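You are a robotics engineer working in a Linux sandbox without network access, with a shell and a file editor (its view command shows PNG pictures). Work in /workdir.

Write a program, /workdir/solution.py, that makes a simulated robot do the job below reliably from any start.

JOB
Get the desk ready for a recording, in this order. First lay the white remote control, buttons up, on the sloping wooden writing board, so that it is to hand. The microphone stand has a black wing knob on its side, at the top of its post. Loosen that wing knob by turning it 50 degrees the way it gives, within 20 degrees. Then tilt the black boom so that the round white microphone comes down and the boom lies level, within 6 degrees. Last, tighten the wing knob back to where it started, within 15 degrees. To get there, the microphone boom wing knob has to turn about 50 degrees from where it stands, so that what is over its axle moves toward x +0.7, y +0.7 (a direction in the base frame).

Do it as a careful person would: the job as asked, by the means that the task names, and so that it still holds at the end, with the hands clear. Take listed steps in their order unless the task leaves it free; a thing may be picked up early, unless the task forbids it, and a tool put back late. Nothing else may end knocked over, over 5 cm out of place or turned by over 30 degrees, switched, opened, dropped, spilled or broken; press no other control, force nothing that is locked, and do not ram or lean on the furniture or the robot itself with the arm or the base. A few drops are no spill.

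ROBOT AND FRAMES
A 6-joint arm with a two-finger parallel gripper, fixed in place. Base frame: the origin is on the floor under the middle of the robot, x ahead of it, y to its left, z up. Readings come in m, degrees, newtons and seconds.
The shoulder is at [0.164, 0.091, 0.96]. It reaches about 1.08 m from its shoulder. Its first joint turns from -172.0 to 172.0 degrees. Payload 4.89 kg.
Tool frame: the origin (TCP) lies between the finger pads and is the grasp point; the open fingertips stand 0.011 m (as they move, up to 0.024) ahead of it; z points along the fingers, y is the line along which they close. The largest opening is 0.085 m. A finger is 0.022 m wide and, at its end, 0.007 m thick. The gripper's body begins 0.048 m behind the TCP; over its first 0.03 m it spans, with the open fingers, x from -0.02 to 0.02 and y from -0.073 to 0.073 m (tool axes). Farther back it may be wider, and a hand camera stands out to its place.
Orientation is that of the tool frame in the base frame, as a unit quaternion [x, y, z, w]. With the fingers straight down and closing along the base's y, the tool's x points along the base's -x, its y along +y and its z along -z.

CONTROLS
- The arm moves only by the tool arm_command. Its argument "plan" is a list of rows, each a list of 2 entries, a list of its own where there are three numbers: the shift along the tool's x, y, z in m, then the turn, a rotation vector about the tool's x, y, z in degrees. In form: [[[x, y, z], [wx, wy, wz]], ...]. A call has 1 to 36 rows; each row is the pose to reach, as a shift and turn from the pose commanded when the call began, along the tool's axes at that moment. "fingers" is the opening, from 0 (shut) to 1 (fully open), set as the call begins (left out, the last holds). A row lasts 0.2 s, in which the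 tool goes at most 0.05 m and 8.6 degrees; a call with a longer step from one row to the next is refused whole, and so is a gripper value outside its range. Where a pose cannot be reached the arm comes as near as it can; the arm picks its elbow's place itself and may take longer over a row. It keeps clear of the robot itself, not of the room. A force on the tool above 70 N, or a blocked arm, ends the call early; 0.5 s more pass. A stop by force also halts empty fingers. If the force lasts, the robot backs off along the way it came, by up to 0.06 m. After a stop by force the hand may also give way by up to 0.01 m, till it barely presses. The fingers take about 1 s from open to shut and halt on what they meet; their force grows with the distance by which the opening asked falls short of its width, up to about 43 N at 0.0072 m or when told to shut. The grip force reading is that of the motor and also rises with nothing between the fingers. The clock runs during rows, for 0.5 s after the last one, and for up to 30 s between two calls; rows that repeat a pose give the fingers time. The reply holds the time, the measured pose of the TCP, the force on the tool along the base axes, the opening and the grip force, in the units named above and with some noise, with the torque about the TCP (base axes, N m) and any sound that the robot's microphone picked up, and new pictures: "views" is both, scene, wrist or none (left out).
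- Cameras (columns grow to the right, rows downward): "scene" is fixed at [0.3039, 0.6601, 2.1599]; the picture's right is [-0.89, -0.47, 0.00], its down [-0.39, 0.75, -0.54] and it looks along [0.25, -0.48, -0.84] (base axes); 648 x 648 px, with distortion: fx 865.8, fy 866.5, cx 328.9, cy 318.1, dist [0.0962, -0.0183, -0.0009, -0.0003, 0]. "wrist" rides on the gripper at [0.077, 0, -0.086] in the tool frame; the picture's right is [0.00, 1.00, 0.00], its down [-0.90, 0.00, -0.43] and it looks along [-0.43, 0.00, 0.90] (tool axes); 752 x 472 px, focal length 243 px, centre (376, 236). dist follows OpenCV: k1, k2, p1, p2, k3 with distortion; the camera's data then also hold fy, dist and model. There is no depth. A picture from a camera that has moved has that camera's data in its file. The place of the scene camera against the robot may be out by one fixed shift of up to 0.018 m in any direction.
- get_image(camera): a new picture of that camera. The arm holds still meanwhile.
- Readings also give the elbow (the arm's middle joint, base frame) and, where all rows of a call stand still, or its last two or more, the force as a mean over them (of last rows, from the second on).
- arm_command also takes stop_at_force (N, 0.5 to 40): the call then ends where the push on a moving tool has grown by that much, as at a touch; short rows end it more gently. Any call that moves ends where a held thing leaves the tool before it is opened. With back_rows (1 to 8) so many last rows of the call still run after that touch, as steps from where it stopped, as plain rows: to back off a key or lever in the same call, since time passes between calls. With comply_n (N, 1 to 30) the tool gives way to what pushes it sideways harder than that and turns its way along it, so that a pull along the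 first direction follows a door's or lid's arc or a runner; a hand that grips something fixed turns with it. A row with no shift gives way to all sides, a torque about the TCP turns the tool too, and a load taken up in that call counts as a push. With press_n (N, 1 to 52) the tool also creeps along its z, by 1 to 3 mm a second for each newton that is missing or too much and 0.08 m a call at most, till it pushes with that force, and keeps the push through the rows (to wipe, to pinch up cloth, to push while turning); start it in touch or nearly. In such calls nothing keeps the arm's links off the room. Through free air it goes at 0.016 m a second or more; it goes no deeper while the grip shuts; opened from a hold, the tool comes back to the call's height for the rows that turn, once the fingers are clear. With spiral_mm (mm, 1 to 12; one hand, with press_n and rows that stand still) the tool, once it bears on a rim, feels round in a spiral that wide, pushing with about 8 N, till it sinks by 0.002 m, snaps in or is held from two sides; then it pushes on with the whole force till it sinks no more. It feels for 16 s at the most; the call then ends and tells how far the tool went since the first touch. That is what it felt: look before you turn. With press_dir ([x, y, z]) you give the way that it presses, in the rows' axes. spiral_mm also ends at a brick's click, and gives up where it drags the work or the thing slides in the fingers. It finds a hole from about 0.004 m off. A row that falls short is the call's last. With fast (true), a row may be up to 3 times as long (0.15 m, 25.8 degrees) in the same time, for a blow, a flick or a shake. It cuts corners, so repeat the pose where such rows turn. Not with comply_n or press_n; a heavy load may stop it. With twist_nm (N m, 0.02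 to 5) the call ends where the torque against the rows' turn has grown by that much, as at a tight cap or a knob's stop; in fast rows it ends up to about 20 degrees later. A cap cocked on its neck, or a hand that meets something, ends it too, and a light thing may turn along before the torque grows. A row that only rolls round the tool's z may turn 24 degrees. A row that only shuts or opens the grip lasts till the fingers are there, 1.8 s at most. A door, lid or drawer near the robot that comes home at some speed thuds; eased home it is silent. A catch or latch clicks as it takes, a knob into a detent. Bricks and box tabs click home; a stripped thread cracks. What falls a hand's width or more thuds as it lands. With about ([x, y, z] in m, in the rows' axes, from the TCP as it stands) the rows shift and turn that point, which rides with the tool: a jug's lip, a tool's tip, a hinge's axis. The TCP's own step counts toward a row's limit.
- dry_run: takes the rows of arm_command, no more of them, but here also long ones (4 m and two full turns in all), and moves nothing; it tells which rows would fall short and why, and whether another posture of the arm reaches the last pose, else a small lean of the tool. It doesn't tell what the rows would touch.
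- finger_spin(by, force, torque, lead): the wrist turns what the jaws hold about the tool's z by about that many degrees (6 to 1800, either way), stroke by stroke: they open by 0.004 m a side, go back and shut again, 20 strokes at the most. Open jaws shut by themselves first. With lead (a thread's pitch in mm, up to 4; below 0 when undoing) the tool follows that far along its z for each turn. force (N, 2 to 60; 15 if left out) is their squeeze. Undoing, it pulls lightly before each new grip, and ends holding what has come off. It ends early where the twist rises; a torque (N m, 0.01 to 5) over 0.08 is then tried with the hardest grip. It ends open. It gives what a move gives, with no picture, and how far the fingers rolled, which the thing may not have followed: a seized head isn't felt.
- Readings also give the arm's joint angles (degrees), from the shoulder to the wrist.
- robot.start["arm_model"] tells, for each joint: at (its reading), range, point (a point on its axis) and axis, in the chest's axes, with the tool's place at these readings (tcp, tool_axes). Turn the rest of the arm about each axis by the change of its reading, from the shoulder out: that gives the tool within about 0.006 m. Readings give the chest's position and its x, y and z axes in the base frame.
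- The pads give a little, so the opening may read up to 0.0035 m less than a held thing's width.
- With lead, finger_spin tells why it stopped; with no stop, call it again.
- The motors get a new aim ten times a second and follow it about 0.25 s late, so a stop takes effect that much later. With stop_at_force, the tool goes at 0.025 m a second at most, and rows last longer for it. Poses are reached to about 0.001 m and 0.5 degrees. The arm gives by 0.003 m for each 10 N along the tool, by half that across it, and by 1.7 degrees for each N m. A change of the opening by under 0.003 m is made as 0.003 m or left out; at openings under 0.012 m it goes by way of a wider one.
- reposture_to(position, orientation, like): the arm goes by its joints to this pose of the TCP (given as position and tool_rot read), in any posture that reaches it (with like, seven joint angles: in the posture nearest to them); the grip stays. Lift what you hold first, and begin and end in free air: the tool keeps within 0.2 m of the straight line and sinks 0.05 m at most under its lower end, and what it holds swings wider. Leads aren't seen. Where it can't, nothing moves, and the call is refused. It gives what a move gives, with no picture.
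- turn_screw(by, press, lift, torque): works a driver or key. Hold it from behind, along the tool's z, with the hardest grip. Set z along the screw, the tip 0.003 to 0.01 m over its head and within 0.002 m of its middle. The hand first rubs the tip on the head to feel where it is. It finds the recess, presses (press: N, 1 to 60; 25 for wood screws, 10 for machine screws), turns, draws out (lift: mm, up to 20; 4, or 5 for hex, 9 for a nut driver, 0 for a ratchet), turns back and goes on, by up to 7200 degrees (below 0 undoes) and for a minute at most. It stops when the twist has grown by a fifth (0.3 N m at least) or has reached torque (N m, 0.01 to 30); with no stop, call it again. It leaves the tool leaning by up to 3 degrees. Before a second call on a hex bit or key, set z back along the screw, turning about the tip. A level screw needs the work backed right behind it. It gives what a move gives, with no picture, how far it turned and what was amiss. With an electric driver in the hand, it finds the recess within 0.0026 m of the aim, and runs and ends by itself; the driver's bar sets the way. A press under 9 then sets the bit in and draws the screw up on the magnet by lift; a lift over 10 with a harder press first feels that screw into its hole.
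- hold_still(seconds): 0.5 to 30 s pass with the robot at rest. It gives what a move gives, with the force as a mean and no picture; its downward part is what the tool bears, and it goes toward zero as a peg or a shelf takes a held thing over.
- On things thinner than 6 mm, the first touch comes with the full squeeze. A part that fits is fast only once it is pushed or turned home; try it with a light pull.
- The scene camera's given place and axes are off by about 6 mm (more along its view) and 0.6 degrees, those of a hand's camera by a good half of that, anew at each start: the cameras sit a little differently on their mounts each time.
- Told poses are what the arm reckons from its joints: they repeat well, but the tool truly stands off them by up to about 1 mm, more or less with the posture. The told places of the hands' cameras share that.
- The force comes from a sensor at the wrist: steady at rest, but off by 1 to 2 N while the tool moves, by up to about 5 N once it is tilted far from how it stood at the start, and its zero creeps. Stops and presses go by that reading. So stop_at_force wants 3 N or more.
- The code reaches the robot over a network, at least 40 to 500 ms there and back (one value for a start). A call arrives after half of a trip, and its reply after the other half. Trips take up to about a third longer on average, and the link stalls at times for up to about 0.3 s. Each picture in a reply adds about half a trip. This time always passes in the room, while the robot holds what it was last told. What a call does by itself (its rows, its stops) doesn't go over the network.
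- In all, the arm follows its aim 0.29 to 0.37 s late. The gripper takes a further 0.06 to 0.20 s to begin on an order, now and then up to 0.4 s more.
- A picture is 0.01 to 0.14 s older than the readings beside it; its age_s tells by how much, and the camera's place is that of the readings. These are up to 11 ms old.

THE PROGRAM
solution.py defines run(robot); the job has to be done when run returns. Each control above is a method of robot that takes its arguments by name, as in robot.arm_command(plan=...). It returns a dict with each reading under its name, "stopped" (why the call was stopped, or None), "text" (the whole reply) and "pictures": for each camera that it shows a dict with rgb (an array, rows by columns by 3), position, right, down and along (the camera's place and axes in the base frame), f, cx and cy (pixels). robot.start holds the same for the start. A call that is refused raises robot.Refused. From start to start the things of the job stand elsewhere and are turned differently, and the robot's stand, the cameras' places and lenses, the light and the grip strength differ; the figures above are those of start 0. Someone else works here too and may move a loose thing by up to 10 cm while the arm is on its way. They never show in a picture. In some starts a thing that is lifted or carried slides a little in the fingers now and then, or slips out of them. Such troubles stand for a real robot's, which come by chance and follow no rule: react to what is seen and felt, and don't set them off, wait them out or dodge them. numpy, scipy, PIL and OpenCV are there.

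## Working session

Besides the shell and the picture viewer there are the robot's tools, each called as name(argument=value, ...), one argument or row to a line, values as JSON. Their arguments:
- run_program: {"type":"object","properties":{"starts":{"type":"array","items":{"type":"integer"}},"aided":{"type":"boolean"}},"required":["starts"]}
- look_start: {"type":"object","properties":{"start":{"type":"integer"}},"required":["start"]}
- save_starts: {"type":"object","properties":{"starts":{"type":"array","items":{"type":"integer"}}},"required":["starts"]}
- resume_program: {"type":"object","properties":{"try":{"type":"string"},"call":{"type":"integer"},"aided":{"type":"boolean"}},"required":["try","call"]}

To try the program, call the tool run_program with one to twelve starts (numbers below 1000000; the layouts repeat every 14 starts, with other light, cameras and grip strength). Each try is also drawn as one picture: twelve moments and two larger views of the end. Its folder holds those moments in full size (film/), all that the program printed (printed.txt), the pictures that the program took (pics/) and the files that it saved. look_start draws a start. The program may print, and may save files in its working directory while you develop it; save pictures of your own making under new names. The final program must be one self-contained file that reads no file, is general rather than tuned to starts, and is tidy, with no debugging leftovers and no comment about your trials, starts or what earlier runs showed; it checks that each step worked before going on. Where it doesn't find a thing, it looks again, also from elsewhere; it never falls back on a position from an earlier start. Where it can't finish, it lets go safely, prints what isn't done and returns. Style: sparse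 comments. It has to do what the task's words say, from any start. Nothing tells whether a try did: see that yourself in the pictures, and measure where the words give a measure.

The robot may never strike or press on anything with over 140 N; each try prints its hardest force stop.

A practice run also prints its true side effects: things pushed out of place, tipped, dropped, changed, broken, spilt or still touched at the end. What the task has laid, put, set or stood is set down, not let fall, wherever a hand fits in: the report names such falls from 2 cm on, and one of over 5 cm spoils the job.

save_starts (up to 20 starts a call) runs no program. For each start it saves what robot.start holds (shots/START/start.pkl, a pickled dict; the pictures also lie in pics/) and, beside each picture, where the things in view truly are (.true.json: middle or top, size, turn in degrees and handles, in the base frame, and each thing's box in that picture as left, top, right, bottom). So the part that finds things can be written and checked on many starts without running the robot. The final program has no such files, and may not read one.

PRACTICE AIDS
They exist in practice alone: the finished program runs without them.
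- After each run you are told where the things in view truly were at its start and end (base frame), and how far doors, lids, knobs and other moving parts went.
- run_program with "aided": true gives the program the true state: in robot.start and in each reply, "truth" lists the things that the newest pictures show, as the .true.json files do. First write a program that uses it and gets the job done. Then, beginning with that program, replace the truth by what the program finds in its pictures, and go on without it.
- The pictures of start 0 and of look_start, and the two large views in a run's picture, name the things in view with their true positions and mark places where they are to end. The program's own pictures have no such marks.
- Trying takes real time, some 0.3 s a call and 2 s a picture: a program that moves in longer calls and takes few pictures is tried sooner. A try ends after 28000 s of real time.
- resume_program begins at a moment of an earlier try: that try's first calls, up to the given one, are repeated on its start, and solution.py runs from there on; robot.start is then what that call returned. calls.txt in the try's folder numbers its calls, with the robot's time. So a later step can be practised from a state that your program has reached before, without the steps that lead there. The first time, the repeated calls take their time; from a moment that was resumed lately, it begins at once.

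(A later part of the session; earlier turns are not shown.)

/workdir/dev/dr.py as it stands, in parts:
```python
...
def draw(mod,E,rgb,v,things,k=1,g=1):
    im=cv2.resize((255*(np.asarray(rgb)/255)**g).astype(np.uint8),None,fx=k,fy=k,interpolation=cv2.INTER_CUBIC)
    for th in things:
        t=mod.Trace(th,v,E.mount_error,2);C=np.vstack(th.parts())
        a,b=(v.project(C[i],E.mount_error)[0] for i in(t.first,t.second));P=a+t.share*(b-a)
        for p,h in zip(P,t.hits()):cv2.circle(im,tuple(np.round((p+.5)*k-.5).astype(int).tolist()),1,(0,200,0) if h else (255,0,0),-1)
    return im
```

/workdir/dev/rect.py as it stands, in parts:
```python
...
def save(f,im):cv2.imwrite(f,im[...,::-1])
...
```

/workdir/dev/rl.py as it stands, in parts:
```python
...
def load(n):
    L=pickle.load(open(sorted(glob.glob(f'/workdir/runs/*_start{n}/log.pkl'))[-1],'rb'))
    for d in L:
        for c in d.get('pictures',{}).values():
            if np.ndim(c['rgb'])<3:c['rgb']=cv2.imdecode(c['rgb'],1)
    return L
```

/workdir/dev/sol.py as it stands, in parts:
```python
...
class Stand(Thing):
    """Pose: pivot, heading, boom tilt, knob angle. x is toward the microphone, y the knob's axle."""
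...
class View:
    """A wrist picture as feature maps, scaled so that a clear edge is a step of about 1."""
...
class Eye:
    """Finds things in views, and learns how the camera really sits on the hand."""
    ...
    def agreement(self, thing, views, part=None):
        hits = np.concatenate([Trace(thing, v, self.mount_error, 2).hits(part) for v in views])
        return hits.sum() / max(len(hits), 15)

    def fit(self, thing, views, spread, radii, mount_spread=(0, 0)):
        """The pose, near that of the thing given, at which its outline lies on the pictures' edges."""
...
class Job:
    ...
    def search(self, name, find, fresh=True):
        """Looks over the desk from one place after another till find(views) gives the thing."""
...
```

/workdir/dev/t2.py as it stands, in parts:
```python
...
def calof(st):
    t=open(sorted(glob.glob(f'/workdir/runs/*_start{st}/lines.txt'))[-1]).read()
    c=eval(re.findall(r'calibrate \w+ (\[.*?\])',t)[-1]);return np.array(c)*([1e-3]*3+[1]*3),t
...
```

run_program(
  starts=[1001,2003,3007,4013,5021,6029,7039,8053,9067,10079,11093,12101],
)

```text
start 1001: the program ran to its end; ended at 193 s after 71 calls; force stops 0; side effects: none; picture: runs/012_start1001/film.png
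truly, at the start (base frame, m): white remote control middle [0.695, -0.016, 0.715], turned 72.0 degrees; wooden writing slope middle [0.908, -0.354, 0.741], turned -38.0 degrees; microphone boom wing knob middle [0.529, 0.285, 0.979], turned to 0.0 degrees (shut 0.0, open 90.0); microphone boom middle [0.568, 0.271, 1.013], turned to 25.0 degrees (shut 0.0, open 35.0); microphone boom swivel middle [0.55, 0.265, 0.977], turned to -0.0 degrees (shut 0.0, open 60.0); microphone lead loop middle [0.644, 0.406, 1.074]; microphone middle [0.703, 0.393, 1.117], turned to -0.0 degrees (shut 0.0, open 30.0); microphone back plug middle [0.664, 0.431, 1.103], turned -45.0 degrees; pop filter middle [0.741, 0.345, 1.127], turned to 0.0 degrees (shut 0.0, open 45.0)
truly, at the end (base frame, m): white remote control middle [0.869, -0.382, 0.747], turned 52.0 degrees; wooden writing slope middle [0.908, -0.354, 0.741], turned -38.0 degrees; microphone boom wing knob middle [0.529, 0.285, 0.979], turned to 1.4 degrees (shut 0.0, open 90.0); microphone boom middle [0.577, 0.28, 1.003], turned to 0.3 degrees (shut 0.0, open 35.0); microphone boom swivel middle [0.55, 0.265, 0.977], turned to 0.0 degrees (shut 0.0, open 60.0)
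truly, parts that move: microphone boom wing knob turns from 0 (shut) to 90 (open) degrees: 0 at the start, 0 to 50 on the way, 1.4 at the end; microphone boom turns from 0 (shut) to 35 (open) degrees: 25 at the start, 0.3 to 25 on the way, 0.3 at the end; microphone boom swivel turns from 0 (shut) to 60 (open) degrees: -0 at the start, -0.3 to -0 on the way, 0 at the end; microphone turns from 0 (shut) to 30 (open) degrees: -0 at the start, -0.3 to -0 on the way, -0.3 at the end; pop filter turns from 0 (shut) to 45 (open) degrees: 0 at the start, 0 to 0 on the way, -0 at the end; white remote's mode button slides from 0 (shut) to 1 (open) mm: -0 at the start, -0 to -0 on the way, -0 at the end; white remote's warmer button slides from 0 (shut) to 1 (open) mm: -0 at the start, -0 to -0 on the way, -0 at the end; white remote's cooler button slides from 0 (shut) to 1 (open) mm: -0 at the start, -0 to -0 on the way, -0 at the end
The remote lies on the board, the boom is level and the knob is tight.

start 2003: the program ran to its end; ended at 206 s after 79 calls; force stops 0; side effects: none; picture: runs/012_start2003/film.png
truly, at the start (base frame, m): white remote control middle [0.801, 0.02, 0.715], turned 72.0 degrees; wooden writing slope middle [0.982, -0.278, 0.741], turned -41.0 degrees; microphone boom wing knob middle [0.635, 0.32, 0.979], turned to 0.0 degrees (shut 0.0, open 90.0); microphone boom middle [0.674, 0.306, 1.013], turned to 25.0 degrees (shut 0.0, open 35.0); microphone boom swivel middle [0.656, 0.3, 0.977], turned to -0.0 degrees (shut 0.0, open 60.0)
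truly, at the end (base frame, m): white remote control middle [0.949, -0.317, 0.746], turned 48.0 degrees; wooden writing slope middle [0.982, -0.278, 0.741], turned -41.0 degrees; microphone boom wing knob middle [0.636, 0.32, 0.979], turned to 2.1 degrees (shut 0.0, open 90.0); microphone boom middle [0.683, 0.315, 1.003], turned to 0.2 degrees (shut 0.0, open 35.0); microphone boom swivel middle [0.656, 0.3, 0.977], turned to -0.5 degrees (shut 0.0, open 60.0)
truly, parts that move: microphone boom wing knob turns from 0 (shut) to 90 (open) degrees: 0 at the start, 0 to 49.7 on the way, 2.1 at the end; microphone boom turns from 0 (shut) to 35 (open) degrees: 25 at the start, 0.2 to 25 on the way, 0.2 at the end; microphone boom swivel turns from 0 (shut) to 60 (open) degrees: -0 at the start, -0.5 to -0 on the way, -0.5 at the end; white remote's mode button slides from 0 (shut) to 1 (open) mm: -0 at the start, -0 to -0 on the way, -0 at the end; white remote's warmer button slides from 0 (shut) to 1 (open) mm: -0 at the start, -0 to -0 on the way, -0 at the end; white remote's cooler button slides from 0 (shut) to 1 (open) mm: -0 at the start, -0 to -0 on the way, -0 at the end; white remote's on button slides from 0 (shut) to 1 (open) mm: -0 at the start, -0 to -0 on the way, -0 at the end; orange key fob's button slides from 0 (shut) to 4 (open) mm: -0 at the start, -0 to -0 on the way, -0 at the end
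The remote lies on the board, the boom is level and the knob is tight.

start 3007: the program ran to its end; ended at 186 s after 69 calls; force stops 0; side effects: none; picture: runs/012_start3007/film.png
truly, at the start (base frame, m): white remote control middle [0.801, -0.051, 0.715], turned 72.0 degrees; wooden writing slope middle [1.03, -0.352, 0.742], turned -37.0 degrees; microphone boom wing knob middle [0.635, 0.249, 0.979], turned to 0.0 degrees (shut 0.0, open 90.0); microphone boom middle [0.674, 0.236, 1.013], turned to 25.0 degrees (shut 0.0, open 35.0)
truly, at the end (base frame, m): white remote control middle [0.973, -0.38, 0.747], turned 53.0 degrees; wooden writing slope middle [1.03, -0.352, 0.742], turned -37.0 degrees; microphone boom wing knob middle [0.636, 0.25, 0.979], turned to 0.0 degrees (shut 0.0, open 90.0); microphone boom middle [0.683, 0.244, 1.003], turned to 0.3 degrees (shut 0.0, open 35.0); microphone boom swivel middle [0.656, 0.229, 0.977], turned to -0.6 degrees (shut 0.0, open 60.0)
truly, parts that move: microphone boom wing knob turns from 0 (shut) to 90 (open) degrees: 0 at the start, 0 to 49.7 on the way, 0 at the end; microphone boom turns from 0 (shut) to 35 (open) degrees: 25 at the start, 0.3 to 25 on the way, 0.3 at the end; microphone boom swivel turns from 0 (shut) to 60 (open) degrees: -0 at the start, -0.6 to -0 on the way, -0.6 at the end; pop filter turns from 0 (shut) to 45 (open) degrees: 0 at the start, 0 to 0 on the way, 0 at the end; microphone turns from 0 (shut) to 30 (open) degrees: -0 at the start, -0.3 to -0 on the way, -0.3 at the end; white remote's mode button slides from 0 (shut) to 1 (open) mm: -0 at the start, -0 to -0 on the way, -0 at the end; white remote's warmer button slides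 from 0 (shut) to 1 (open) mm: -0 at the start, -0 to -0 on the way, -0 at the end; white remote's cooler button slides from 0 (shut) to 1 (open) mm: -0 at the start, -0 to -0 on the way, -0 at the end
The remote lies on the board, the boom is level and the knob is tight.

start 4013: the program ran to its end; ended at 240 s after 81 calls; force stops 0; side effects: none; picture: runs/012_start4013/film.png
truly, at the start (base frame, m): white remote control middle [0.765, -0.016, 0.715], turned 72.0 degrees; wooden writing slope middle [0.966, -0.326, 0.741], turned -51.0 degrees; microphone boom wing knob middle [0.6, 0.285, 0.979], turned to 0.0 degrees (shut 0.0, open 90.0); microphone boom middle [0.639, 0.271, 1.013], turned to 25.0 degrees (shut 0.0, open 35.0); microphone boom swivel middle [0.62, 0.265, 0.977], turned to -0.0 degrees (shut 0.0, open 60.0); microphone lead loop middle [0.715, 0.406, 1.074]; microphone back plug middle [0.734, 0.431, 1.103], turned -45.0 degrees; microphone middle [0.774, 0.393, 1.117], turned to -0.0 degrees (shut 0.0, open 30.0)
truly, at the end (base frame, m): white remote control middle [0.925, -0.356, 0.746], turned 39.0 degrees; wooden writing slope middle [0.966, -0.326, 0.741], turned -51.0 degrees; microphone boom wing knob middle [0.6, 0.285, 0.979], turned to 0.1 degrees (shut 0.0, open 90.0); microphone boom middle [0.648, 0.28, 1.003], turned to 0.5 degrees (shut 0.0, open 35.0); microphone boom swivel middle [0.62, 0.265, 0.977], turned to -0.2 degrees (shut 0.0, open 60.0)
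truly, parts that move: microphone boom wing knob turns from 0 (shut) to 90 (open) degrees: 0 at the start, 0 to 49.8 on the way, 0.1 at the end; microphone boom turns from 0 (shut) to 35 (open) degrees: 25 at the start, 0.5 to 25 on the way, 0.5 at the end; microphone boom swivel turns from 0 (shut) to 60 (open) degrees: -0 at the start, -0.2 to -0 on the way, -0.2 at the end; microphone turns from 0 (shut) to 30 (open) degrees: -0 at the start, -0.4 to -0 on the way, -0.4 at the end; pop filter turns from 0 (shut) to 45 (open) degrees: 0 at the start, 0 to 0 on the way, 0 at the end; white remote's mode button slides from 0 (shut) to 1 (open) mm: -0 at the start, -0 to -0 on the way, -0 at the end; white remote's cooler button slides from 0 (shut) to 1 (open) mm: -0 at the start, -0 to -0 on the way, -0 at the end; white remote's warmer button slides from 0 (shut) to 1 (open) mm: -0 at the start, -0 to -0 on the way, -0 at the end
The remote lies on the board, the boom is level and the knob is tight.

start 5021: the program ran to its end; ended at 167 s after 65 calls; force stops 0; side effects: none; picture: runs/012_start5021/film.png
truly, at the start (base frame, m): white remote control middle [0.765, -0.016, 0.715], turned 72.0 degrees; wooden writing slope middle [0.966, -0.326, 0.741], turned -51.0 degrees; microphone boom wing knob middle [0.6, 0.285, 0.979], turned to 0.0 degrees (shut 0.0, open 90.0); microphone boom middle [0.639, 0.271, 1.013], turned to 25.0 degrees (shut 0.0, open 35.0); microphone boom swivel middle [0.62, 0.265, 0.977], turned to -0.0 degrees (shut 0.0, open 60.0); microphone lead loop middle [0.715, 0.406, 1.074]; microphone back plug middle [0.734, 0.431, 1.103], turned -45.0 degrees; microphone middle [0.774, 0.393, 1.117], turned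 to -0.0 degrees (shut 0.0, open 30.0); pop filter middle [0.812, 0.345, 1.127], turned to 0.0 degrees (shut 0.0, open 45.0)
truly, at the end (base frame, m): white remote control middle [0.924, -0.36, 0.746], turned 39.0 degrees; wooden writing slope middle [0.966, -0.326, 0.741], turned -51.0 degrees; microphone boom wing knob middle [0.6, 0.285, 0.979], turned to 1.8 degrees (shut 0.0, open 90.0); microphone boom middle [0.648, 0.28, 1.003], turned to 0.4 degrees (shut 0.0, open 35.0); microphone boom swivel middle [0.62, 0.265, 0.977], turned to 0.1 degrees (shut 0.0, open 60.0)
truly, parts that move: microphone boom wing knob turns from 0 (shut) to 90 (open) degrees: 0 at the start, 0 to 49.7 on the way, 1.8 at the end; microphone boom turns from 0 (shut) to 35 (open) degrees: 25 at the start, 0.4 to 25 on the way, 0.4 at the end; microphone boom swivel turns from 0 (shut) to 60 (open) degrees: -0 at the start, -0.2 to 0.1 on the way, 0.1 at the end; microphone turns from 0 (shut) to 30 (open) degrees: -0 at the start, -0.3 to -0 on the way, -0.3 at the end; pop filter turns from 0 (shut) to 45 (open) degrees: 0 at the start, 0 to 0 on the way, 0 at the end; white remote's mode button slides from 0 (shut) to 1 (open) mm: -0 at the start, -0 to -0 on the way, -0 at the end; white remote's cooler button slides from 0 (shut) to 1 (open) mm: -0 at the start, -0 to -0 on the way, -0 at the end; white remote's warmer button slides from 0 (shut) to 1 (open) mm: -0 at the start, -0 to -0 on the way, -0 at the end
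The remote lies on the board, the boom is level and the knob is tight.

start 6029: the program ran to its end; ended at 189 s after 66 calls; force stops 0; side effects: none; picture: runs/012_start6029/film.png
truly, at the start (base frame, m): white remote control middle [0.765, -0.016, 0.715], turned 72.0 degrees; wooden writing slope middle [0.966, -0.326, 0.741], turned -51.0 degrees; microphone boom wing knob middle [0.6, 0.285, 0.979], turned to 0.0 degrees (shut 0.0, open 90.0); microphone boom middle [0.639, 0.271, 1.013], turned to 25.0 degrees (shut 0.0, open 35.0)
truly, at the end (base frame, m): white remote control middle [0.924, -0.36, 0.746], turned 39.0 degrees; wooden writing slope middle [0.966, -0.326, 0.741], turned -51.0 degrees; microphone boom wing knob middle [0.6, 0.285, 0.979], turned to 0.0 degrees (shut 0.0, open 90.0); microphone boom middle [0.648, 0.28, 1.003], turned to -0.0 degrees (shut 0.0, open 35.0); microphone boom swivel middle [0.62, 0.264, 0.977], turned to -0.2 degrees (shut 0.0, open 60.0)
truly, parts that move: microphone boom wing knob turns from 0 (shut) to 90 (open) degrees: 0 at the start, 0 to 49.9 on the way, 0 at the end; microphone boom turns from 0 (shut) to 35 (open) degrees: 25 at the start, -0 to 25 on the way, -0 at the end; microphone boom swivel turns from 0 (shut) to 60 (open) degrees: -0 at the start, -0.2 to -0 on the way, -0.2 at the end; pop filter turns from 0 (shut) to 45 (open) degrees: 0 at the start, 0 to 0 on the way, 0 at the end; microphone turns from 0 (shut) to 30 (open) degrees: -0 at the start, -0.3 to -0 on the way, -0.3 at the end; white remote's mode button slides from 0 (shut) to 1 (open) mm: -0 at the start, -0 to -0 on the way, -0 at the end; white remote's cooler button slides from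 0 (shut) to 1 (open) mm: -0 at the start, -0 to -0 on the way, -0 at the end; white remote's warmer button slides from 0 (shut) to 1 (open) mm: -0 at the start, -0 to -0 on the way, -0 at the end
The remote lies on the board, the boom is level and the knob is tight.

start 7039: the program ran to its end; ended at 171 s after 68 calls; force stops 0; side effects: none; picture: runs/012_start7039/film.png
truly, at the start (base frame, m): white remote control middle [0.801, -0.051, 0.715], turned 72.0 degrees; wooden writing slope middle [1.03, -0.351, 0.742], turned -37.0 degrees; microphone boom wing knob middle [0.635, 0.25, 0.979], turned to 0.0 degrees (shut 0.0, open 90.0); microphone boom middle [0.674, 0.236, 1.013], turned to 25.0 degrees (shut 0.0, open 35.0); microphone boom swivel middle [0.656, 0.229, 0.977], turned to -0.0 degrees (shut 0.0, open 60.0); microphone lead loop middle [0.75, 0.371, 1.074]; pop filter middle [0.847, 0.31, 1.127], turned to 0.0 degrees (shut 0.0, open 45.0); microphone middle [0.809, 0.358, 1.117], turned to -0.0 degrees (shut 0.0, open 30.0); microphone back plug middle [0.77, 0.396, 1.103], turned -45.0 degrees
truly, at the end (base frame, m): white remote control middle [0.975, -0.388, 0.746], turned 53.0 degrees; wooden writing slope middle [1.03, -0.351, 0.743], turned -37.0 degrees; microphone boom wing knob middle [0.635, 0.25, 0.979], turned to 0.7 degrees (shut 0.0, open 90.0); microphone boom middle [0.683, 0.245, 1.003], turned to 1.1 degrees (shut 0.0, open 35.0); microphone boom swivel middle [0.656, 0.229, 0.977], turned to -0.3 degrees (shut 0.0, open 60.0)
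truly, parts that move: microphone boom wing knob turns from 0 (shut) to 90 (open) degrees: 0 at the start, 0 to 49.2 on the way, 0.7 at the end; microphone boom turns from 0 (shut) to 35 (open) degrees: 25 at the start, 1.1 to 25 on the way, 1.1 at the end; microphone boom swivel turns from 0 (shut) to 60 (open) degrees: -0 at the start, -0.3 to -0 on the way, -0.3 at the end; pop filter turns from 0 (shut) to 45 (open) degrees: 0 at the start, 0 to 0 on the way, 0 at the end; microphone turns from 0 (shut) to 30 (open) degrees: -0 at the start, -0.3 to -0 on the way, -0.3 at the end; white remote's mode button slides from 0 (shut) to 1 (open) mm: -0 at the start, -0 to -0 on the way, -0 at the end; white remote's cooler button slides from 0 (shut) to 1 (open) mm: -0 at the start, -0 to -0 on the way, -0 at the end; white remote's warmer button slides from 0 (shut) to 1 (open) mm: -0 at the start, -0 to -0 on the way, -0 at the end
The remote lies on the board, the boom is level and the knob is tight.

start 8053: the program ran to its end; ended at 171 s after 67 calls; force stops 0; side effects: none; picture: runs/012_start8053/film.png
truly, at the start (base frame, m): white remote control middle [0.765, -0.016, 0.715], turned 72.0 degrees; wooden writing slope middle [1.038, -0.403, 0.742], turned -65.0 degrees; microphone boom wing knob middle [0.6, 0.285, 0.979], turned to 0.0 degrees (shut 0.0, open 90.0); microphone boom middle [0.639, 0.271, 1.013], turned to 25.0 degrees (shut 0.0, open 35.0); microphone boom swivel middle [0.62, 0.265, 0.977], turned to -0.0 degrees (shut 0.0, open 60.0); pop filter middle [0.812, 0.345, 1.127], turned to 0.0 degrees (shut 0.0, open 45.0); microphone lead loop middle [0.715, 0.406, 1.074]; microphone middle [0.774, 0.393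, 1.117], turned to -0.0 degrees (shut 0.0, open 30.0); microphone back plug middle [0.735, 0.431, 1.103], turned -45.0 degrees
truly, at the end (base frame, m): white remote control middle [0.971, -0.406, 0.745], turned 25.0 degrees; wooden writing slope middle [1.038, -0.403, 0.742], turned -65.0 degrees; microphone boom wing knob middle [0.6, 0.285, 0.979], turned to 0.0 degrees (shut 0.0, open 90.0); microphone boom middle [0.647, 0.28, 1.003], turned to 0.8 degrees (shut 0.0, open 35.0); microphone boom swivel middle [0.62, 0.265, 0.977], turned to 0.1 degrees (shut 0.0, open 60.0)
truly, parts that move: microphone boom wing knob turns from 0 (shut) to 90 (open) degrees: 0 at the start, 0 to 48.9 on the way, 0 at the end; microphone boom turns from 0 (shut) to 35 (open) degrees: 25 at the start, 0.8 to 25 on the way, 0.8 at the end; microphone boom swivel turns from 0 (shut) to 60 (open) degrees: -0 at the start, -0 to 0.2 on the way, 0.1 at the end; pop filter turns from 0 (shut) to 45 (open) degrees: 0 at the start, 0 to 0 on the way, 0 at the end; microphone turns from 0 (shut) to 30 (open) degrees: -0 at the start, -0.3 to -0 on the way, -0.3 at the end; white remote's mode button slides from 0 (shut) to 1 (open) mm: -0 at the start, -0 to -0 on the way, -0 at the end; white remote's cooler button slides from 0 (shut) to 1 (open) mm: -0 at the start, -0 to -0 on the way, -0 at the end; white remote's warmer button slides from 0 (shut) to 1 (open) mm: -0 at the start, -0 to -0 on the way, -0 at the end
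The remote lies on the board, the boom is level and the knob is tight.

start 9067: the program ran to its end; ended at 179 s after 65 calls; force stops 0; side effects: none; picture: runs/012_start9067/film.png
truly, at the start (base frame, m): white remote control middle [0.765, -0.016, 0.715], turned 72.0 degrees; wooden writing slope middle [0.966, -0.326, 0.741], turned -51.0 degrees; microphone boom wing knob middle [0.6, 0.285, 0.979], turned to 0.0 degrees (shut 0.0, open 90.0); microphone boom middle [0.639, 0.271, 1.013], turned to 25.0 degrees (shut 0.0, open 35.0)
truly, at the end (base frame, m): white remote control middle [0.924, -0.357, 0.746], turned 39.0 degrees; wooden writing slope middle [0.966, -0.326, 0.741], turned -51.0 degrees; microphone boom wing knob middle [0.6, 0.285, 0.979], turned to 1.4 degrees (shut 0.0, open 90.0); microphone boom middle [0.648, 0.28, 1.003], turned to 0.2 degrees (shut 0.0, open 35.0); microphone boom swivel middle [0.62, 0.265, 0.977], turned to -0.2 degrees (shut 0.0, open 60.0)
truly, parts that move: microphone boom wing knob turns from 0 (shut) to 90 (open) degrees: 0 at the start, 0 to 49.9 on the way, 1.4 at the end; microphone boom turns from 0 (shut) to 35 (open) degrees: 25 at the start, 0.2 to 25 on the way, 0.2 at the end; microphone boom swivel turns from 0 (shut) to 60 (open) degrees: -0 at the start, -0.2 to -0 on the way, -0.2 at the end; pop filter turns from 0 (shut) to 45 (open) degrees: 0 at the start, 0 to 0 on the way, 0 at the end; microphone turns from 0 (shut) to 30 (open) degrees: -0 at the start, -0.3 to -0 on the way, -0.3 at the end; white remote's mode button slides from 0 (shut) to 1 (open) mm: -0 at the start, -0 to -0 on the way, -0 at the end; white remote's cooler button slides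 from 0 (shut) to 1 (open) mm: -0 at the start, -0 to -0 on the way, -0 at the end; white remote's warmer button slides from 0 (shut) to 1 (open) mm: -0 at the start, -0 to -0 on the way, -0 at the end
The remote lies on the board, the boom is level and the knob is tight.

start 10079: the program ran to its end; ended at 206 s after 67 calls; force stops 0; side effects: none; picture: runs/012_start10079/film.png
truly, at the start (base frame, m): white remote control middle [0.73, -0.051, 0.715], turned 72.0 degrees; wooden writing slope middle [0.996, -0.43, 0.741], turned -42.0 degrees; microphone boom wing knob middle [0.565, 0.249, 0.979], turned to 0.0 degrees (shut 0.0, open 90.0); microphone boom middle [0.603, 0.236, 1.013], turned to 25.0 degrees (shut 0.0, open 35.0); microphone boom swivel middle [0.585, 0.229, 0.977], turned to -0.0 degrees (shut 0.0, open 60.0); microphone lead loop middle [0.679, 0.371, 1.074]; microphone back plug middle [0.699, 0.396, 1.103], turned -45.0 degrees; microphone middle [0.738, 0.358, 1.117], turned to -0.0 degrees (shut 0.0, open 30.0); pop filter middle [0.776, 0.31, 1.127], turned to 0.0 degrees (shut 0.0, open 45.0)
truly, at the end (base frame, m): white remote control middle [0.941, -0.46, 0.745], turned 49.0 degrees; wooden writing slope middle [0.996, -0.43, 0.741], turned -42.0 degrees; microphone boom wing knob middle [0.565, 0.25, 0.979], turned to 1.7 degrees (shut 0.0, open 90.0); microphone boom middle [0.612, 0.244, 1.003], turned to 0.8 degrees (shut 0.0, open 35.0); microphone boom swivel middle [0.585, 0.229, 0.977], turned to -0.1 degrees (shut 0.0, open 60.0)
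truly, parts that move: microphone boom wing knob turns from 0 (shut) to 90 (open) degrees: 0 at the start, 0 to 49.9 on the way, 1.7 at the end; microphone boom turns from 0 (shut) to 35 (open) degrees: 25 at the start, 0.8 to 25 on the way, 0.8 at the end; microphone boom swivel turns from 0 (shut) to 60 (open) degrees: -0 at the start, -0.1 to 0.2 on the way, -0.1 at the end; microphone turns from 0 (shut) to 30 (open) degrees: -0 at the start, -0.4 to -0 on the way, -0.4 at the end; pop filter turns from 0 (shut) to 45 (open) degrees: 0 at the start, 0 to 0 on the way, 0 at the end; white remote's mode button slides from 0 (shut) to 1 (open) mm: -0 at the start, -0 to -0 on the way, -0 at the end; white remote's cooler button slides from 0 (shut) to 1 (open) mm: -0 at the start, -0 to -0 on the way, -0 at the end; white remote's warmer button slides from 0 (shut) to 1 (open) mm: -0 at the start, -0 to -0 on the way, -0 at the end
The remote lies on the board, the boom is level and the knob is tight.

start 11093: the program ran to its end; ended at 189 s after 68 calls; force stops 0; side effects: none; picture: runs/012_start11093/film.png
truly, at the start (base frame, m): white remote control middle [0.73, 0.02, 0.715], turned 72.0 degrees; wooden writing slope middle [0.956, -0.322, 0.741], turned -35.0 degrees; microphone boom wing knob middle [0.564, 0.32, 0.979], turned to 0.0 degrees (shut 0.0, open 90.0); microphone boom middle [0.603, 0.307, 1.013], turned to 25.0 degrees (shut 0.0, open 35.0); microphone boom swivel middle [0.585, 0.3, 0.977], turned to -0.0 degrees (shut 0.0, open 60.0); pop filter middle [0.776, 0.381, 1.127], turned to 0.0 degrees (shut 0.0, open 45.0); microphone lead loop middle [0.679, 0.442, 1.074]; microphone middle [0.738, 0.429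, 1.117], turned to -0.0 degrees (shut 0.0, open 30.0)
truly, at the end (base frame, m): white remote control middle [0.927, -0.36, 0.747], turned 55.0 degrees; wooden writing slope middle [0.956, -0.322, 0.741], turned -35.0 degrees; microphone boom wing knob middle [0.565, 0.321, 0.979], turned to 1.2 degrees (shut 0.0, open 90.0); microphone boom middle [0.612, 0.315, 1.003], turned to 0.5 degrees (shut 0.0, open 35.0); microphone boom swivel middle [0.585, 0.3, 0.977], turned to -0.3 degrees (shut 0.0, open 60.0)
truly, parts that move: microphone boom wing knob turns from 0 (shut) to 90 (open) degrees: 0 at the start, 0 to 49.7 on the way, 1.2 at the end; microphone boom turns from 0 (shut) to 35 (open) degrees: 25 at the start, 0.5 to 25 on the way, 0.5 at the end; microphone boom swivel turns from 0 (shut) to 60 (open) degrees: -0 at the start, -0.3 to -0 on the way, -0.3 at the end; pop filter turns from 0 (shut) to 45 (open) degrees: 0 at the start, 0 to 0 on the way, 0 at the end; microphone turns from 0 (shut) to 30 (open) degrees: -0 at the start, -0.3 to -0 on the way, -0.3 at the end; white remote's mode button slides from 0 (shut) to 1 (open) mm: -0 at the start, -0 to -0 on the way, -0 at the end; white remote's warmer button slides from 0 (shut) to 1 (open) mm: -0 at the start, -0 to -0 on the way, -0 at the end; white remote's cooler button slides from 0 (shut) to 1 (open) mm: -0 at the start, -0 to -0 on the way, -0 at the end
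The remote lies on the board, the boom is level and the knob is tight.

start 12101: the program ran to its end; ended at 188 s after 68 calls; force stops 0; side effects: none; picture: runs/012_start12101/film.png
truly, at the start (base frame, m): white remote control middle [0.73, 0.02, 0.715], turned 72.0 degrees; wooden writing slope middle [0.956, -0.323, 0.741], turned -35.0 degrees; microphone boom wing knob middle [0.565, 0.32, 0.979], turned to 0.0 degrees (shut 0.0, open 90.0); microphone boom middle [0.603, 0.306, 1.013], turned to 25.0 degrees (shut 0.0, open 35.0); microphone boom swivel middle [0.585, 0.3, 0.977], turned to -0.0 degrees (shut 0.0, open 60.0); microphone lead loop middle [0.679, 0.441, 1.074]
truly, at the end (base frame, m): white remote control middle [0.926, -0.362, 0.747], turned 55.0 degrees; wooden writing slope middle [0.956, -0.323, 0.741], turned -35.0 degrees; microphone boom wing knob middle [0.565, 0.32, 0.979], turned to 2.3 degrees (shut 0.0, open 90.0); microphone boom middle [0.612, 0.315, 1.003], turned to 0.1 degrees (shut 0.0, open 35.0); microphone boom swivel middle [0.585, 0.3, 0.977], turned to -0.3 degrees (shut 0.0, open 60.0)
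truly, parts that move: microphone boom wing knob turns from 0 (shut) to 90 (open) degrees: 0 at the start, 0 to 50 on the way, 2.3 at the end; microphone boom turns from 0 (shut) to 35 (open) degrees: 25 at the start, 0.1 to 25 on the way, 0.1 at the end; microphone boom swivel turns from 0 (shut) to 60 (open) degrees: -0 at the start, -0.3 to -0 on the way, -0.3 at the end; pop filter turns from 0 (shut) to 45 (open) degrees: 0 at the start, 0 to 0 on the way, 0 at the end; microphone turns from 0 (shut) to 30 (open) degrees: -0 at the start, -0.3 to -0 on the way, -0.3 at the end; white remote's mode button slides from 0 (shut) to 1 (open) mm: -0 at the start, -0 to -0 on the way, -0 at the end; white remote's warmer button slides from 0 (shut) to 1 (open) mm: -0 at the start, -0 to -0 on the way, -0 at the end; white remote's cooler button slides from 0 (shut) to 1 (open) mm: -0 at the start, -0 to -0 on the way, -0 at the end
The remote lies on the board, the boom is level and the knob is tight.
```

```bash
cd /workdir/runs; cat > ../dev/scan.py <<'E'
import re,glob,sys,numpy as np
for f in sorted(glob.glob(f'/workdir/runs/{sys.argv[1]}*/lines.txt')):
    T=open(f).read().splitlines();mins={};odd=[];F=0;last=''
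    for l in T:
        s=l.strip();w=s.split()
        if w[0].isdigit():
            last=w[0]+' '+w[2];f3=eval(re.search(r'F(\[.*?\])',l)[1]);F=max(F,np.linalg.norm(f3))
            if 'stopped' in l and not w[2].startswith('set_down'):odd.append(last+' '+l[l.index('stopped'):][:42])
            elif np.linalg.norm(f3)>6.5 and not w[2].startswith(('lead_boom','set_fingers<tilt','set_fingers<turn','turn_knob')):odd.append(last+f' F{f3}')
        elif w[0]!='dry':
            if w[1] in('None','False'):odd.append(last+' '+w[0]+' '+w[1])
            elif w[0] not in('sees_board','calibrate'):
                a=eval(re.findall(r'\[.*?\]',l)[2]);mins[w[0]]=min(mins.get(w[0],1),min(a))
                if w[0]=='read_knob':mins['wing']=min(mins.get('wing',1),float(re.search(r'wing (\S+)',l)[1]))
    print(f.split('/')[-2][9:],f'Fmax {F:.0f}',' '.join(f'{k.replace("follow","fo").replace("find","fi")}:{v}' for k,v in mins.items()),odd)
E
python3 ../dev/scan.py 012; python3 ../dev/scan.py 009 | grep -v "^119" | sed 's/fi_stand.*fo_stand/fo_stand/'
```

```text
1001 Fmax 17 fi_stand:0.7 fi_board:0.62 fi_remote:0.86 fo_remote:0.63 fo_stand:0.54 read_knob:0.54 wing:0.88 ['19 look_back<lay_remote sees_board False']
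10079 Fmax 18 fi_stand:0.79 fi_board:0.69 fi_remote:0.88 fo_remote:0.62 fo_stand:0.55 read_knob:0.55 wing:0.87 []
11093 Fmax 19 fi_stand:0.83 fi_board:0.66 fi_remote:0.88 fo_remote:0.67 fo_stand:0.57 read_knob:0.57 wing:0.87 []
12101 Fmax 18 fi_stand:0.82 fi_board:0.83 fi_remote:0.89 fo_remote:0.72 fo_stand:0.37 read_knob:0.52 wing:0.87 []
2003 Fmax 19 fi_stand:0.88 fi_board:0.69 fi_remote:0.84 fo_remote:0.72 fo_stand:0.53 read_knob:0.54 wing:0.87 ['8 hop<carry stopped in row 4: the held thing left the ', '11 look_back<lay_remote sees_board False']
3007 Fmax 17 fi_stand:0.95 fi_board:0.86 fi_remote:0.87 fo_remote:0.63 fo_stand:0.54 read_knob:0.54 wing:0.81 []
4013 Fmax 19 fi_stand:0.8 fi_board:0.9 fi_remote:0.88 fo_remote:0.64 fo_stand:0.52 read_knob:0.52 wing:0.91 ['21 measure_stand<approach_stand follow_stand None', '29 measure_stand<approach_stand follow_stand None']
5021 Fmax 18 fi_stand:0.82 fi_board:0.88 fi_remote:0.84 fo_remote:0.61 fo_stand:0.55 read_knob:0.56 wing:0.89 []
6029 Fmax 19 fi_stand:0.79 fi_board:0.99 fi_remote:0.83 fo_remote:0.61 fo_stand:0.47 read_knob:0.47 wing:0.84 []
7039 Fmax 18 fi_stand:0.95 fi_board:0.7 fi_remote:0.85 fo_remote:0.61 fo_stand:0.52 read_knob:0.53 wing:0.83 []
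8053 Fmax 19 fi_stand:0.84 fi_board:0.76 fi_remote:0.86 fo_remote:0.53 fo_stand:0.51 read_knob:0.52 wing:0.84 []
9067 Fmax 20 fi_stand:0.86 fi_board:0.74 fi_remote:0.86 fo_remote:0.7 fo_stand:0.54 read_knob:0.54 wing:0.91 []
110 Fmax 19 fo_stand:0.57 read_knob:0.57 wing:0.9 ['7 hop<carry stopped in row 5: the held thing left the ']
111 Fmax 18 fo_stand:0.53 read_knob:0.53 wing:0.91 ['1 survey calibrate False', '2 survey calibrate False', '3 survey calibrate False', '4 survey calibrate False', '7 search<survey find_board None', '8 search<find_board_and_remote find_board None', '9 search<find_board_and_remote find_board None']
112 Fmax 18 fo_stand:0.53 read_knob:0.53 wing:0.86 []
113 Fmax 16 fo_stand:0.53 read_knob:0.58 wing:0.94 []
114 Fmax 19 fo_stand:0.54 read_knob:0.57 wing:0.9 ['1 survey calibrate False', '2 survey calibrate False', '3 survey calibrate False', '4 survey calibrate False']
115 Fmax 19 fo_stand:0.52 read_knob:0.52 wing:0.9 []
116 Fmax 17 fo_stand:0.58 read_knob:0.59 wing:0.85 []
117 Fmax 20 fo_stand:0.49 read_knob:0.49 wing:0.84 ['30 back_off<turn_knob F[-1.4, 2.3, -7.2]']
118 Fmax 16 fo_stand:0.54 read_knob:0.54 wing:0.89 []
120 Fmax 18 fo_stand:0.52 read_knob:0.52 wing:0.9 []
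122 Fmax 19 fo_stand:0.58 read_knob:0.59 wing:0.91 []
```

View /workdir/runs/012_start4013/film.png

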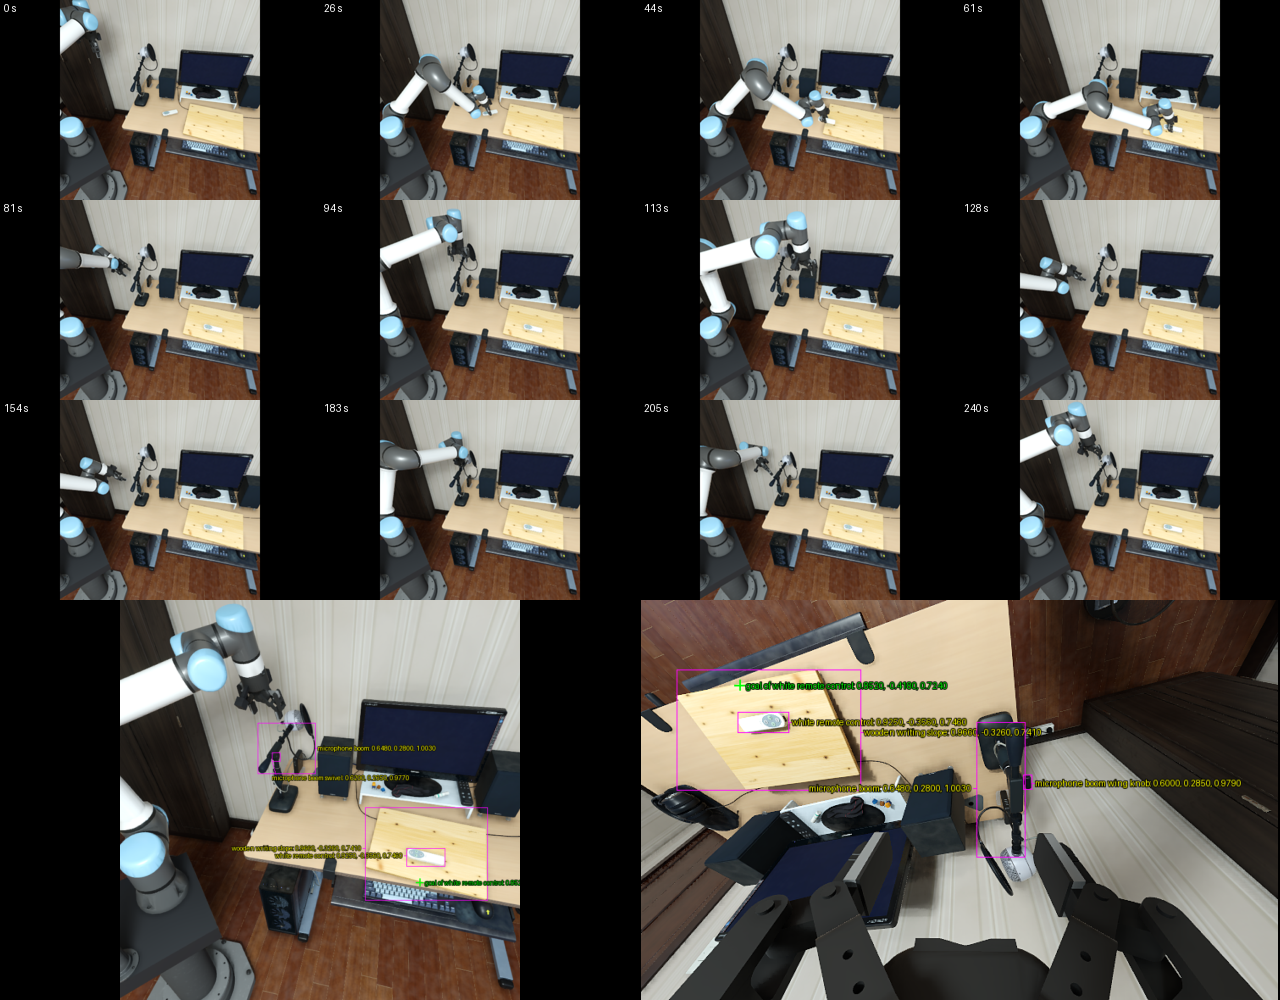

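```bash
cd /workdir; ls; grep -rl goal --include=*.json . | head -5; python3 - <<'E'
import json,glob
for f in sorted(glob.glob('/workdir/shots/*/*scene*.true.json')+glob.glob('/workdir/shots/*/pics/*scene*.true.json'))[:1]:
    d=json.load(open(f));print(f,type(d),list(d)[:10] if isinstance(d,dict) else len(d))
    for t in (d if isinstance(d,list) else d.get('things',[])):
        if 'remote' in t.get('name','') or 'slope' in t.get('name',''):print(t)
E
sed -n '/^18 /,/^36 /p' runs/012_start4013/lines.txt | grep -v "search\|rise" | cut -c1-130; grep -B1 "0.37" runs/012_start12101/lines.txt | grep -B1 follow_stand | cut -c1-130
```

```text
dev
m0.png
m1.png
pics
runs
shots
solution.py
start0
summ.py
/workdir/shots/0/pics/000_scene.true.json <class 'dict'> ['time_s', 'things']
{'name': 'white remote control', 'centre': [0.801, -0.051, 0.715], 'size': [0.042, 0.138, 0.016], 'yaw': 72.0, 'tilt': 0, 'foot_top_z': [0.707, 0.723], 'box': [230, 312, 288, 366]}
{'name': 'wooden writing slope', 'centre': [1.016, -0.336, 0.742], 'size': [0.429, 0.297, 0.067], 'yaw': -55.0, 'tilt': 1, 'foot_top_z': [0.707, 0.778], 'box': [161, 112, 320, 273]}
18 t72 measure_stand<approach_stand p[0.5977, 0.284, 1.1406] F[-0.4, -0.6, 0.1] w0.0851 0.0 PIC  
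    follow_stand [0.6205, 0.2637, 0.9804] [44.8, 25.0, 0.0] [0.97]
19 t75 measure_stand<approach_stand p[0.479, 0.2929, 1.0804] F[-1.9, 1.6, 1.0] w0.0851 0.1 PIC  
    follow_stand [0.6206, 0.2638, 0.9796] [44.7, 25.0, 0.0] [0.96, 0.6]
20 t78 measure_stand<approach_stand p[0.486, 0.2432, 1.0553] F[-2.2, 1.9, 0.8] w0.0851 0.1 PIC  
    follow_stand [0.6205, 0.2638, 0.9801] [44.6, 24.9, 0.0] [0.96, 0.6, 0.61]
21 t81 measure_stand<approach_stand p[0.5615, 0.3231, 1.0251] F[-0.1, -0.1, -0.8] w0.0851 0.1 PIC  
    follow_stand None
    find_stand [0.6194, 0.2632, 0.9805] [45.0, 24.8, 0.0] [0.86, 0.81]
25 t94 approach_stand<loosen_knob p[0.5846, 0.1142, 1.2206] F[-1.0, -0.4, 0.3] w0.0851 0.0 PIC  
    follow_stand [0.6201, 0.2631, 0.9805] [44.9, 25.0, 0.0] [0.73]
26 t97 measure_stand<approach_stand p[0.5985, 0.2841, 1.1397] F[-0.8, -1.1, 0.0] w0.0851 0.0 PIC  
    follow_stand [0.6205, 0.2635, 0.9804] [44.8, 25.2, 0.0] [0.96]
27 t100 measure_stand<approach_stand p[0.4789, 0.2923, 1.0804] F[-2.0, 1.6, 1.5] w0.0851 0.1 PIC  
    follow_stand [0.6207, 0.2637, 0.9797] [44.7, 25.0, 0.0] [0.97, 0.61]
28 t103 measure_stand<approach_stand p[0.4867, 0.243, 1.0552] F[-2.2, 2.3, 0.9] w0.0851 0.0 PIC  
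    follow_stand [0.6206, 0.2638, 0.98] [44.7, 25.0, 0.0] [0.97, 0.62, 0.6]
29 t106 measure_stand<approach_stand p[0.5615, 0.3232, 1.0255] F[0.2, -0.6, -0.6] w0.0851 0.1 PIC  
    follow_stand None
    find_stand [0.6197, 0.2631, 0.9802] [45.2, 24.6, 0.0] [0.89, 0.8]
33 t119 approach_stand<loosen_knob p[0.5846, 0.1146, 1.2198] F[-0.8, -0.1, 0.2] w0.0851 0.0 PIC  
    follow_stand [0.6201, 0.2632, 0.98] [44.9, 24.9, 0.0] [0.76]
34 t122 measure_stand<approach_stand p[0.5988, 0.2846, 1.1406] F[-0.6, -0.5, -0.4] w0.0851 0.1 PIC  
    follow_stand [0.621, 0.2636, 0.9802] [44.8, 24.9, 0.0] [0.97]
35 t124 measure_stand<approach_stand p[0.4791, 0.2919, 1.08] F[-1.9, 1.8, 1.2] w0.0851 0.2 PIC  
    follow_stand [0.6209, 0.2636, 0.9798] [44.7, 25.0, 0.0] [0.96, 0.61]
36 t128 measure_stand<approach_stand p[0.4864, 0.2433, 1.0549] F[-2.0, 1.9, 1.0] w0.0851 0.0 PIC  
23 t83 measure_stand<approach_stand p[0.452, 0.2792, 1.0524] F[-3.5, -0.6, -1.9] w0.0848 0.0 PIC  
    follow_stand [0.5858, 0.3, 0.9782] [44.8, 25.1, 0.0] [0.94, 0.63, 0.37]
```

```bash
cd /workdir; ls runs/012_start4013 runs/012_start4013/film | head -40; python3 - <<'E'
from PIL import Image
import numpy as np
ims=[np.array(Image.open(f'/workdir/runs/{r}/film.png').convert('RGB').crop((640,640,1100,820)).resize((690,270),Image.LANCZOS)) for r in ('012_start1001','012_start2003','012_start3007','012_start8053','012_start10079','009_start122')]
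Image.fromarray(np.vstack([np.hstack(ims[i:i+2]) for i in(0,2,4)])).save('/workdir/dev/o.png')
E
```

```text
runs/012_start4013:
calls.txt
film
film.png
lines.txt
log.pkl
pics
printed.txt
solution.py

runs/012_start4013/film:
00_0s.png
01_26s.png
02_44s.png
03_61s.png
04_81s.png
05_94s.png
06_113s.png
07_128s.png
08_154s.png
09_183s.png
10_205s.png
11_240s.png
```

View /workdir/dev/o.png

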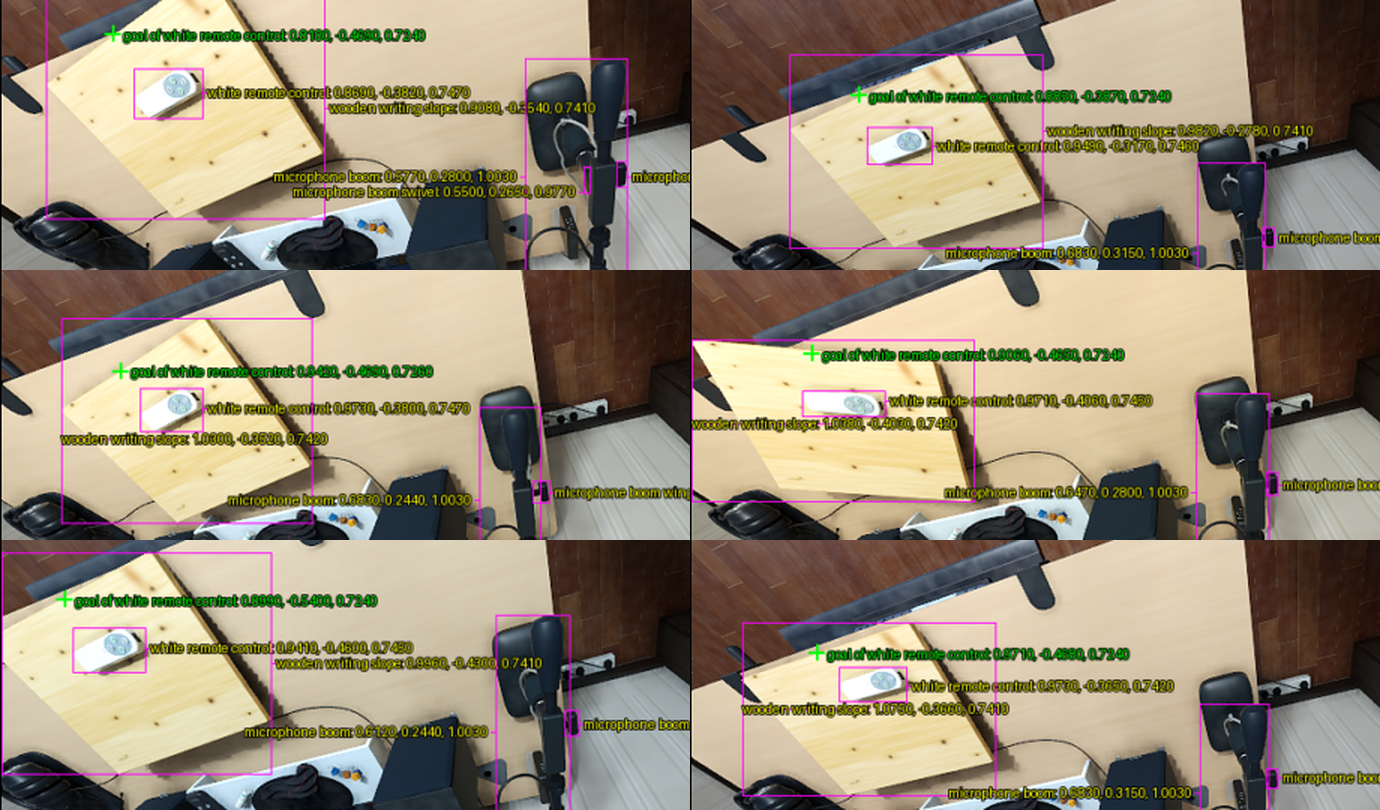

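```bash
cd /workdir/dev; grep -h "calib\|read_knob" ../runs/012_start4013/lines.txt ../runs/012_start12101/lines.txt | cut -c1-170; cat > t14.py <<'E'
import sol,rl,dr,re,numpy as np,cv2
from t2 import calof
from PIL import Image
np.set_printoptions(precision=4,suppress=True,linewidth=200)
ims=[]
for st,idx,pose in((4013,(18,19,20,21),[0.6205,0.2638,0.9801,44.6,24.9,0]),(12101,(21,22,23),[0.5858,0.3,0.9782,44.8,25.1,0])):
    L=rl.load(st);E=sol.Eye();E.mount_error,t=calof(st)
    V=[sol.View(L[i]) for i in idx];s0=sol.Stand(pose);print([round(float(E.agreement(s0,[v])),2) for v in V])
    s,m=E.fit(s0,V,(.004,.004,.002,3,4,0),(14,10,8,5,3,2,2),(.0004,.12) if len(V)>3 else (0,0));E.mount_error=m
    print(s.pose,m,[round(float(E.agreement(s,[v])),2) for v in V])
    ims.append(dr.draw(sol,E,L[idx[-1]]['pictures']['wrist']['rgb'],V[-1],[s],1,.6))
Image.fromarray(np.hstack(ims)).save('o.png')
E
python3 t14.py
```

```text
    calibrate True [-1.7, 1.5, -1.3, -0.1, -0.0, -0.1] [0.82, 0.53]
    read_knob [0.621, 0.2634, 0.9805] [44.8, 25.3, -0.7] [0.96, 0.62, 0.62, 0.79] wing 0.95 cal [-1.8, 1.5, -1.1, -0.1, -0.1, -0.2]
    read_knob [0.621, 0.2634, 0.9804] [44.8, 25.0, 51.4] [0.81, 0.61, 0.63, 0.96] wing 0.91 cal [-1.9, 1.6, -1.1, -0.1, -0.2, -0.2]
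    read_knob [0.621, 0.2634, 0.9806] [44.6, 1.0, 50.2] [0.96, 0.52, 0.58, 0.87] wing 0.94 cal [-1.9, 1.6, -1.1, -0.1, -0.2, -0.2]
    read_knob [0.6207, 0.2637, 0.9808] [44.6, 0.8, -0.4] [0.85, 0.55, 0.57, 0.97] wing 0.94 cal [-1.7, 1.5, -1.2, -0.1, -0.1, -0.2]
    calibrate True [-3.2, 2.6, -7.0, -0.0, 0.0, 0.0] [0.8, 0.6]
    read_knob [0.5849, 0.2992, 0.9777] [44.7, 24.8, 0.6] [0.94, 0.64, 0.63, 0.8] wing 0.98 cal [-3.0, 2.3, -7.9, 0.1, 0.0, 0.1]
    read_knob [0.5849, 0.2993, 0.9777] [44.8, 24.7, 49.9] [0.77, 0.62, 0.67, 0.96] wing 0.93 cal [-3.1, 2.3, -7.8, 0.1, 0.0, 0.1]
    read_knob [0.585, 0.2993, 0.9781] [44.7, 0.0, 49.0] [0.98, 0.57, 0.56, 0.88] wing 0.87 cal [-3.2, 2.5, -7.9, 0.0, -0.0, 0.0]
    read_knob [0.585, 0.2992, 0.9783] [44.6, -0.0, 2.7] [0.87, 0.52, 0.59, 0.98] wing 0.97 cal [-3.1, 2.5, -8.1, 0.0, -0.0, 0.1]
[0.96, 0.54, 0.62, 0.64]
[ 0.6209  0.2633  0.9803 44.7457 25.0623  0.    ] [-0.002   0.0015 -0.0014 -0.0559 -0.1216 -0.189 ] [0.96, 0.6, 0.62, 0.8]
[0.94, 0.63, 0.34]
[ 0.5859  0.2999  0.9782 44.8138 25.0936  0.    ] [-0.0032  0.0026 -0.007   0.      0.      0.    ] [0.94, 0.63, 0.38]
```

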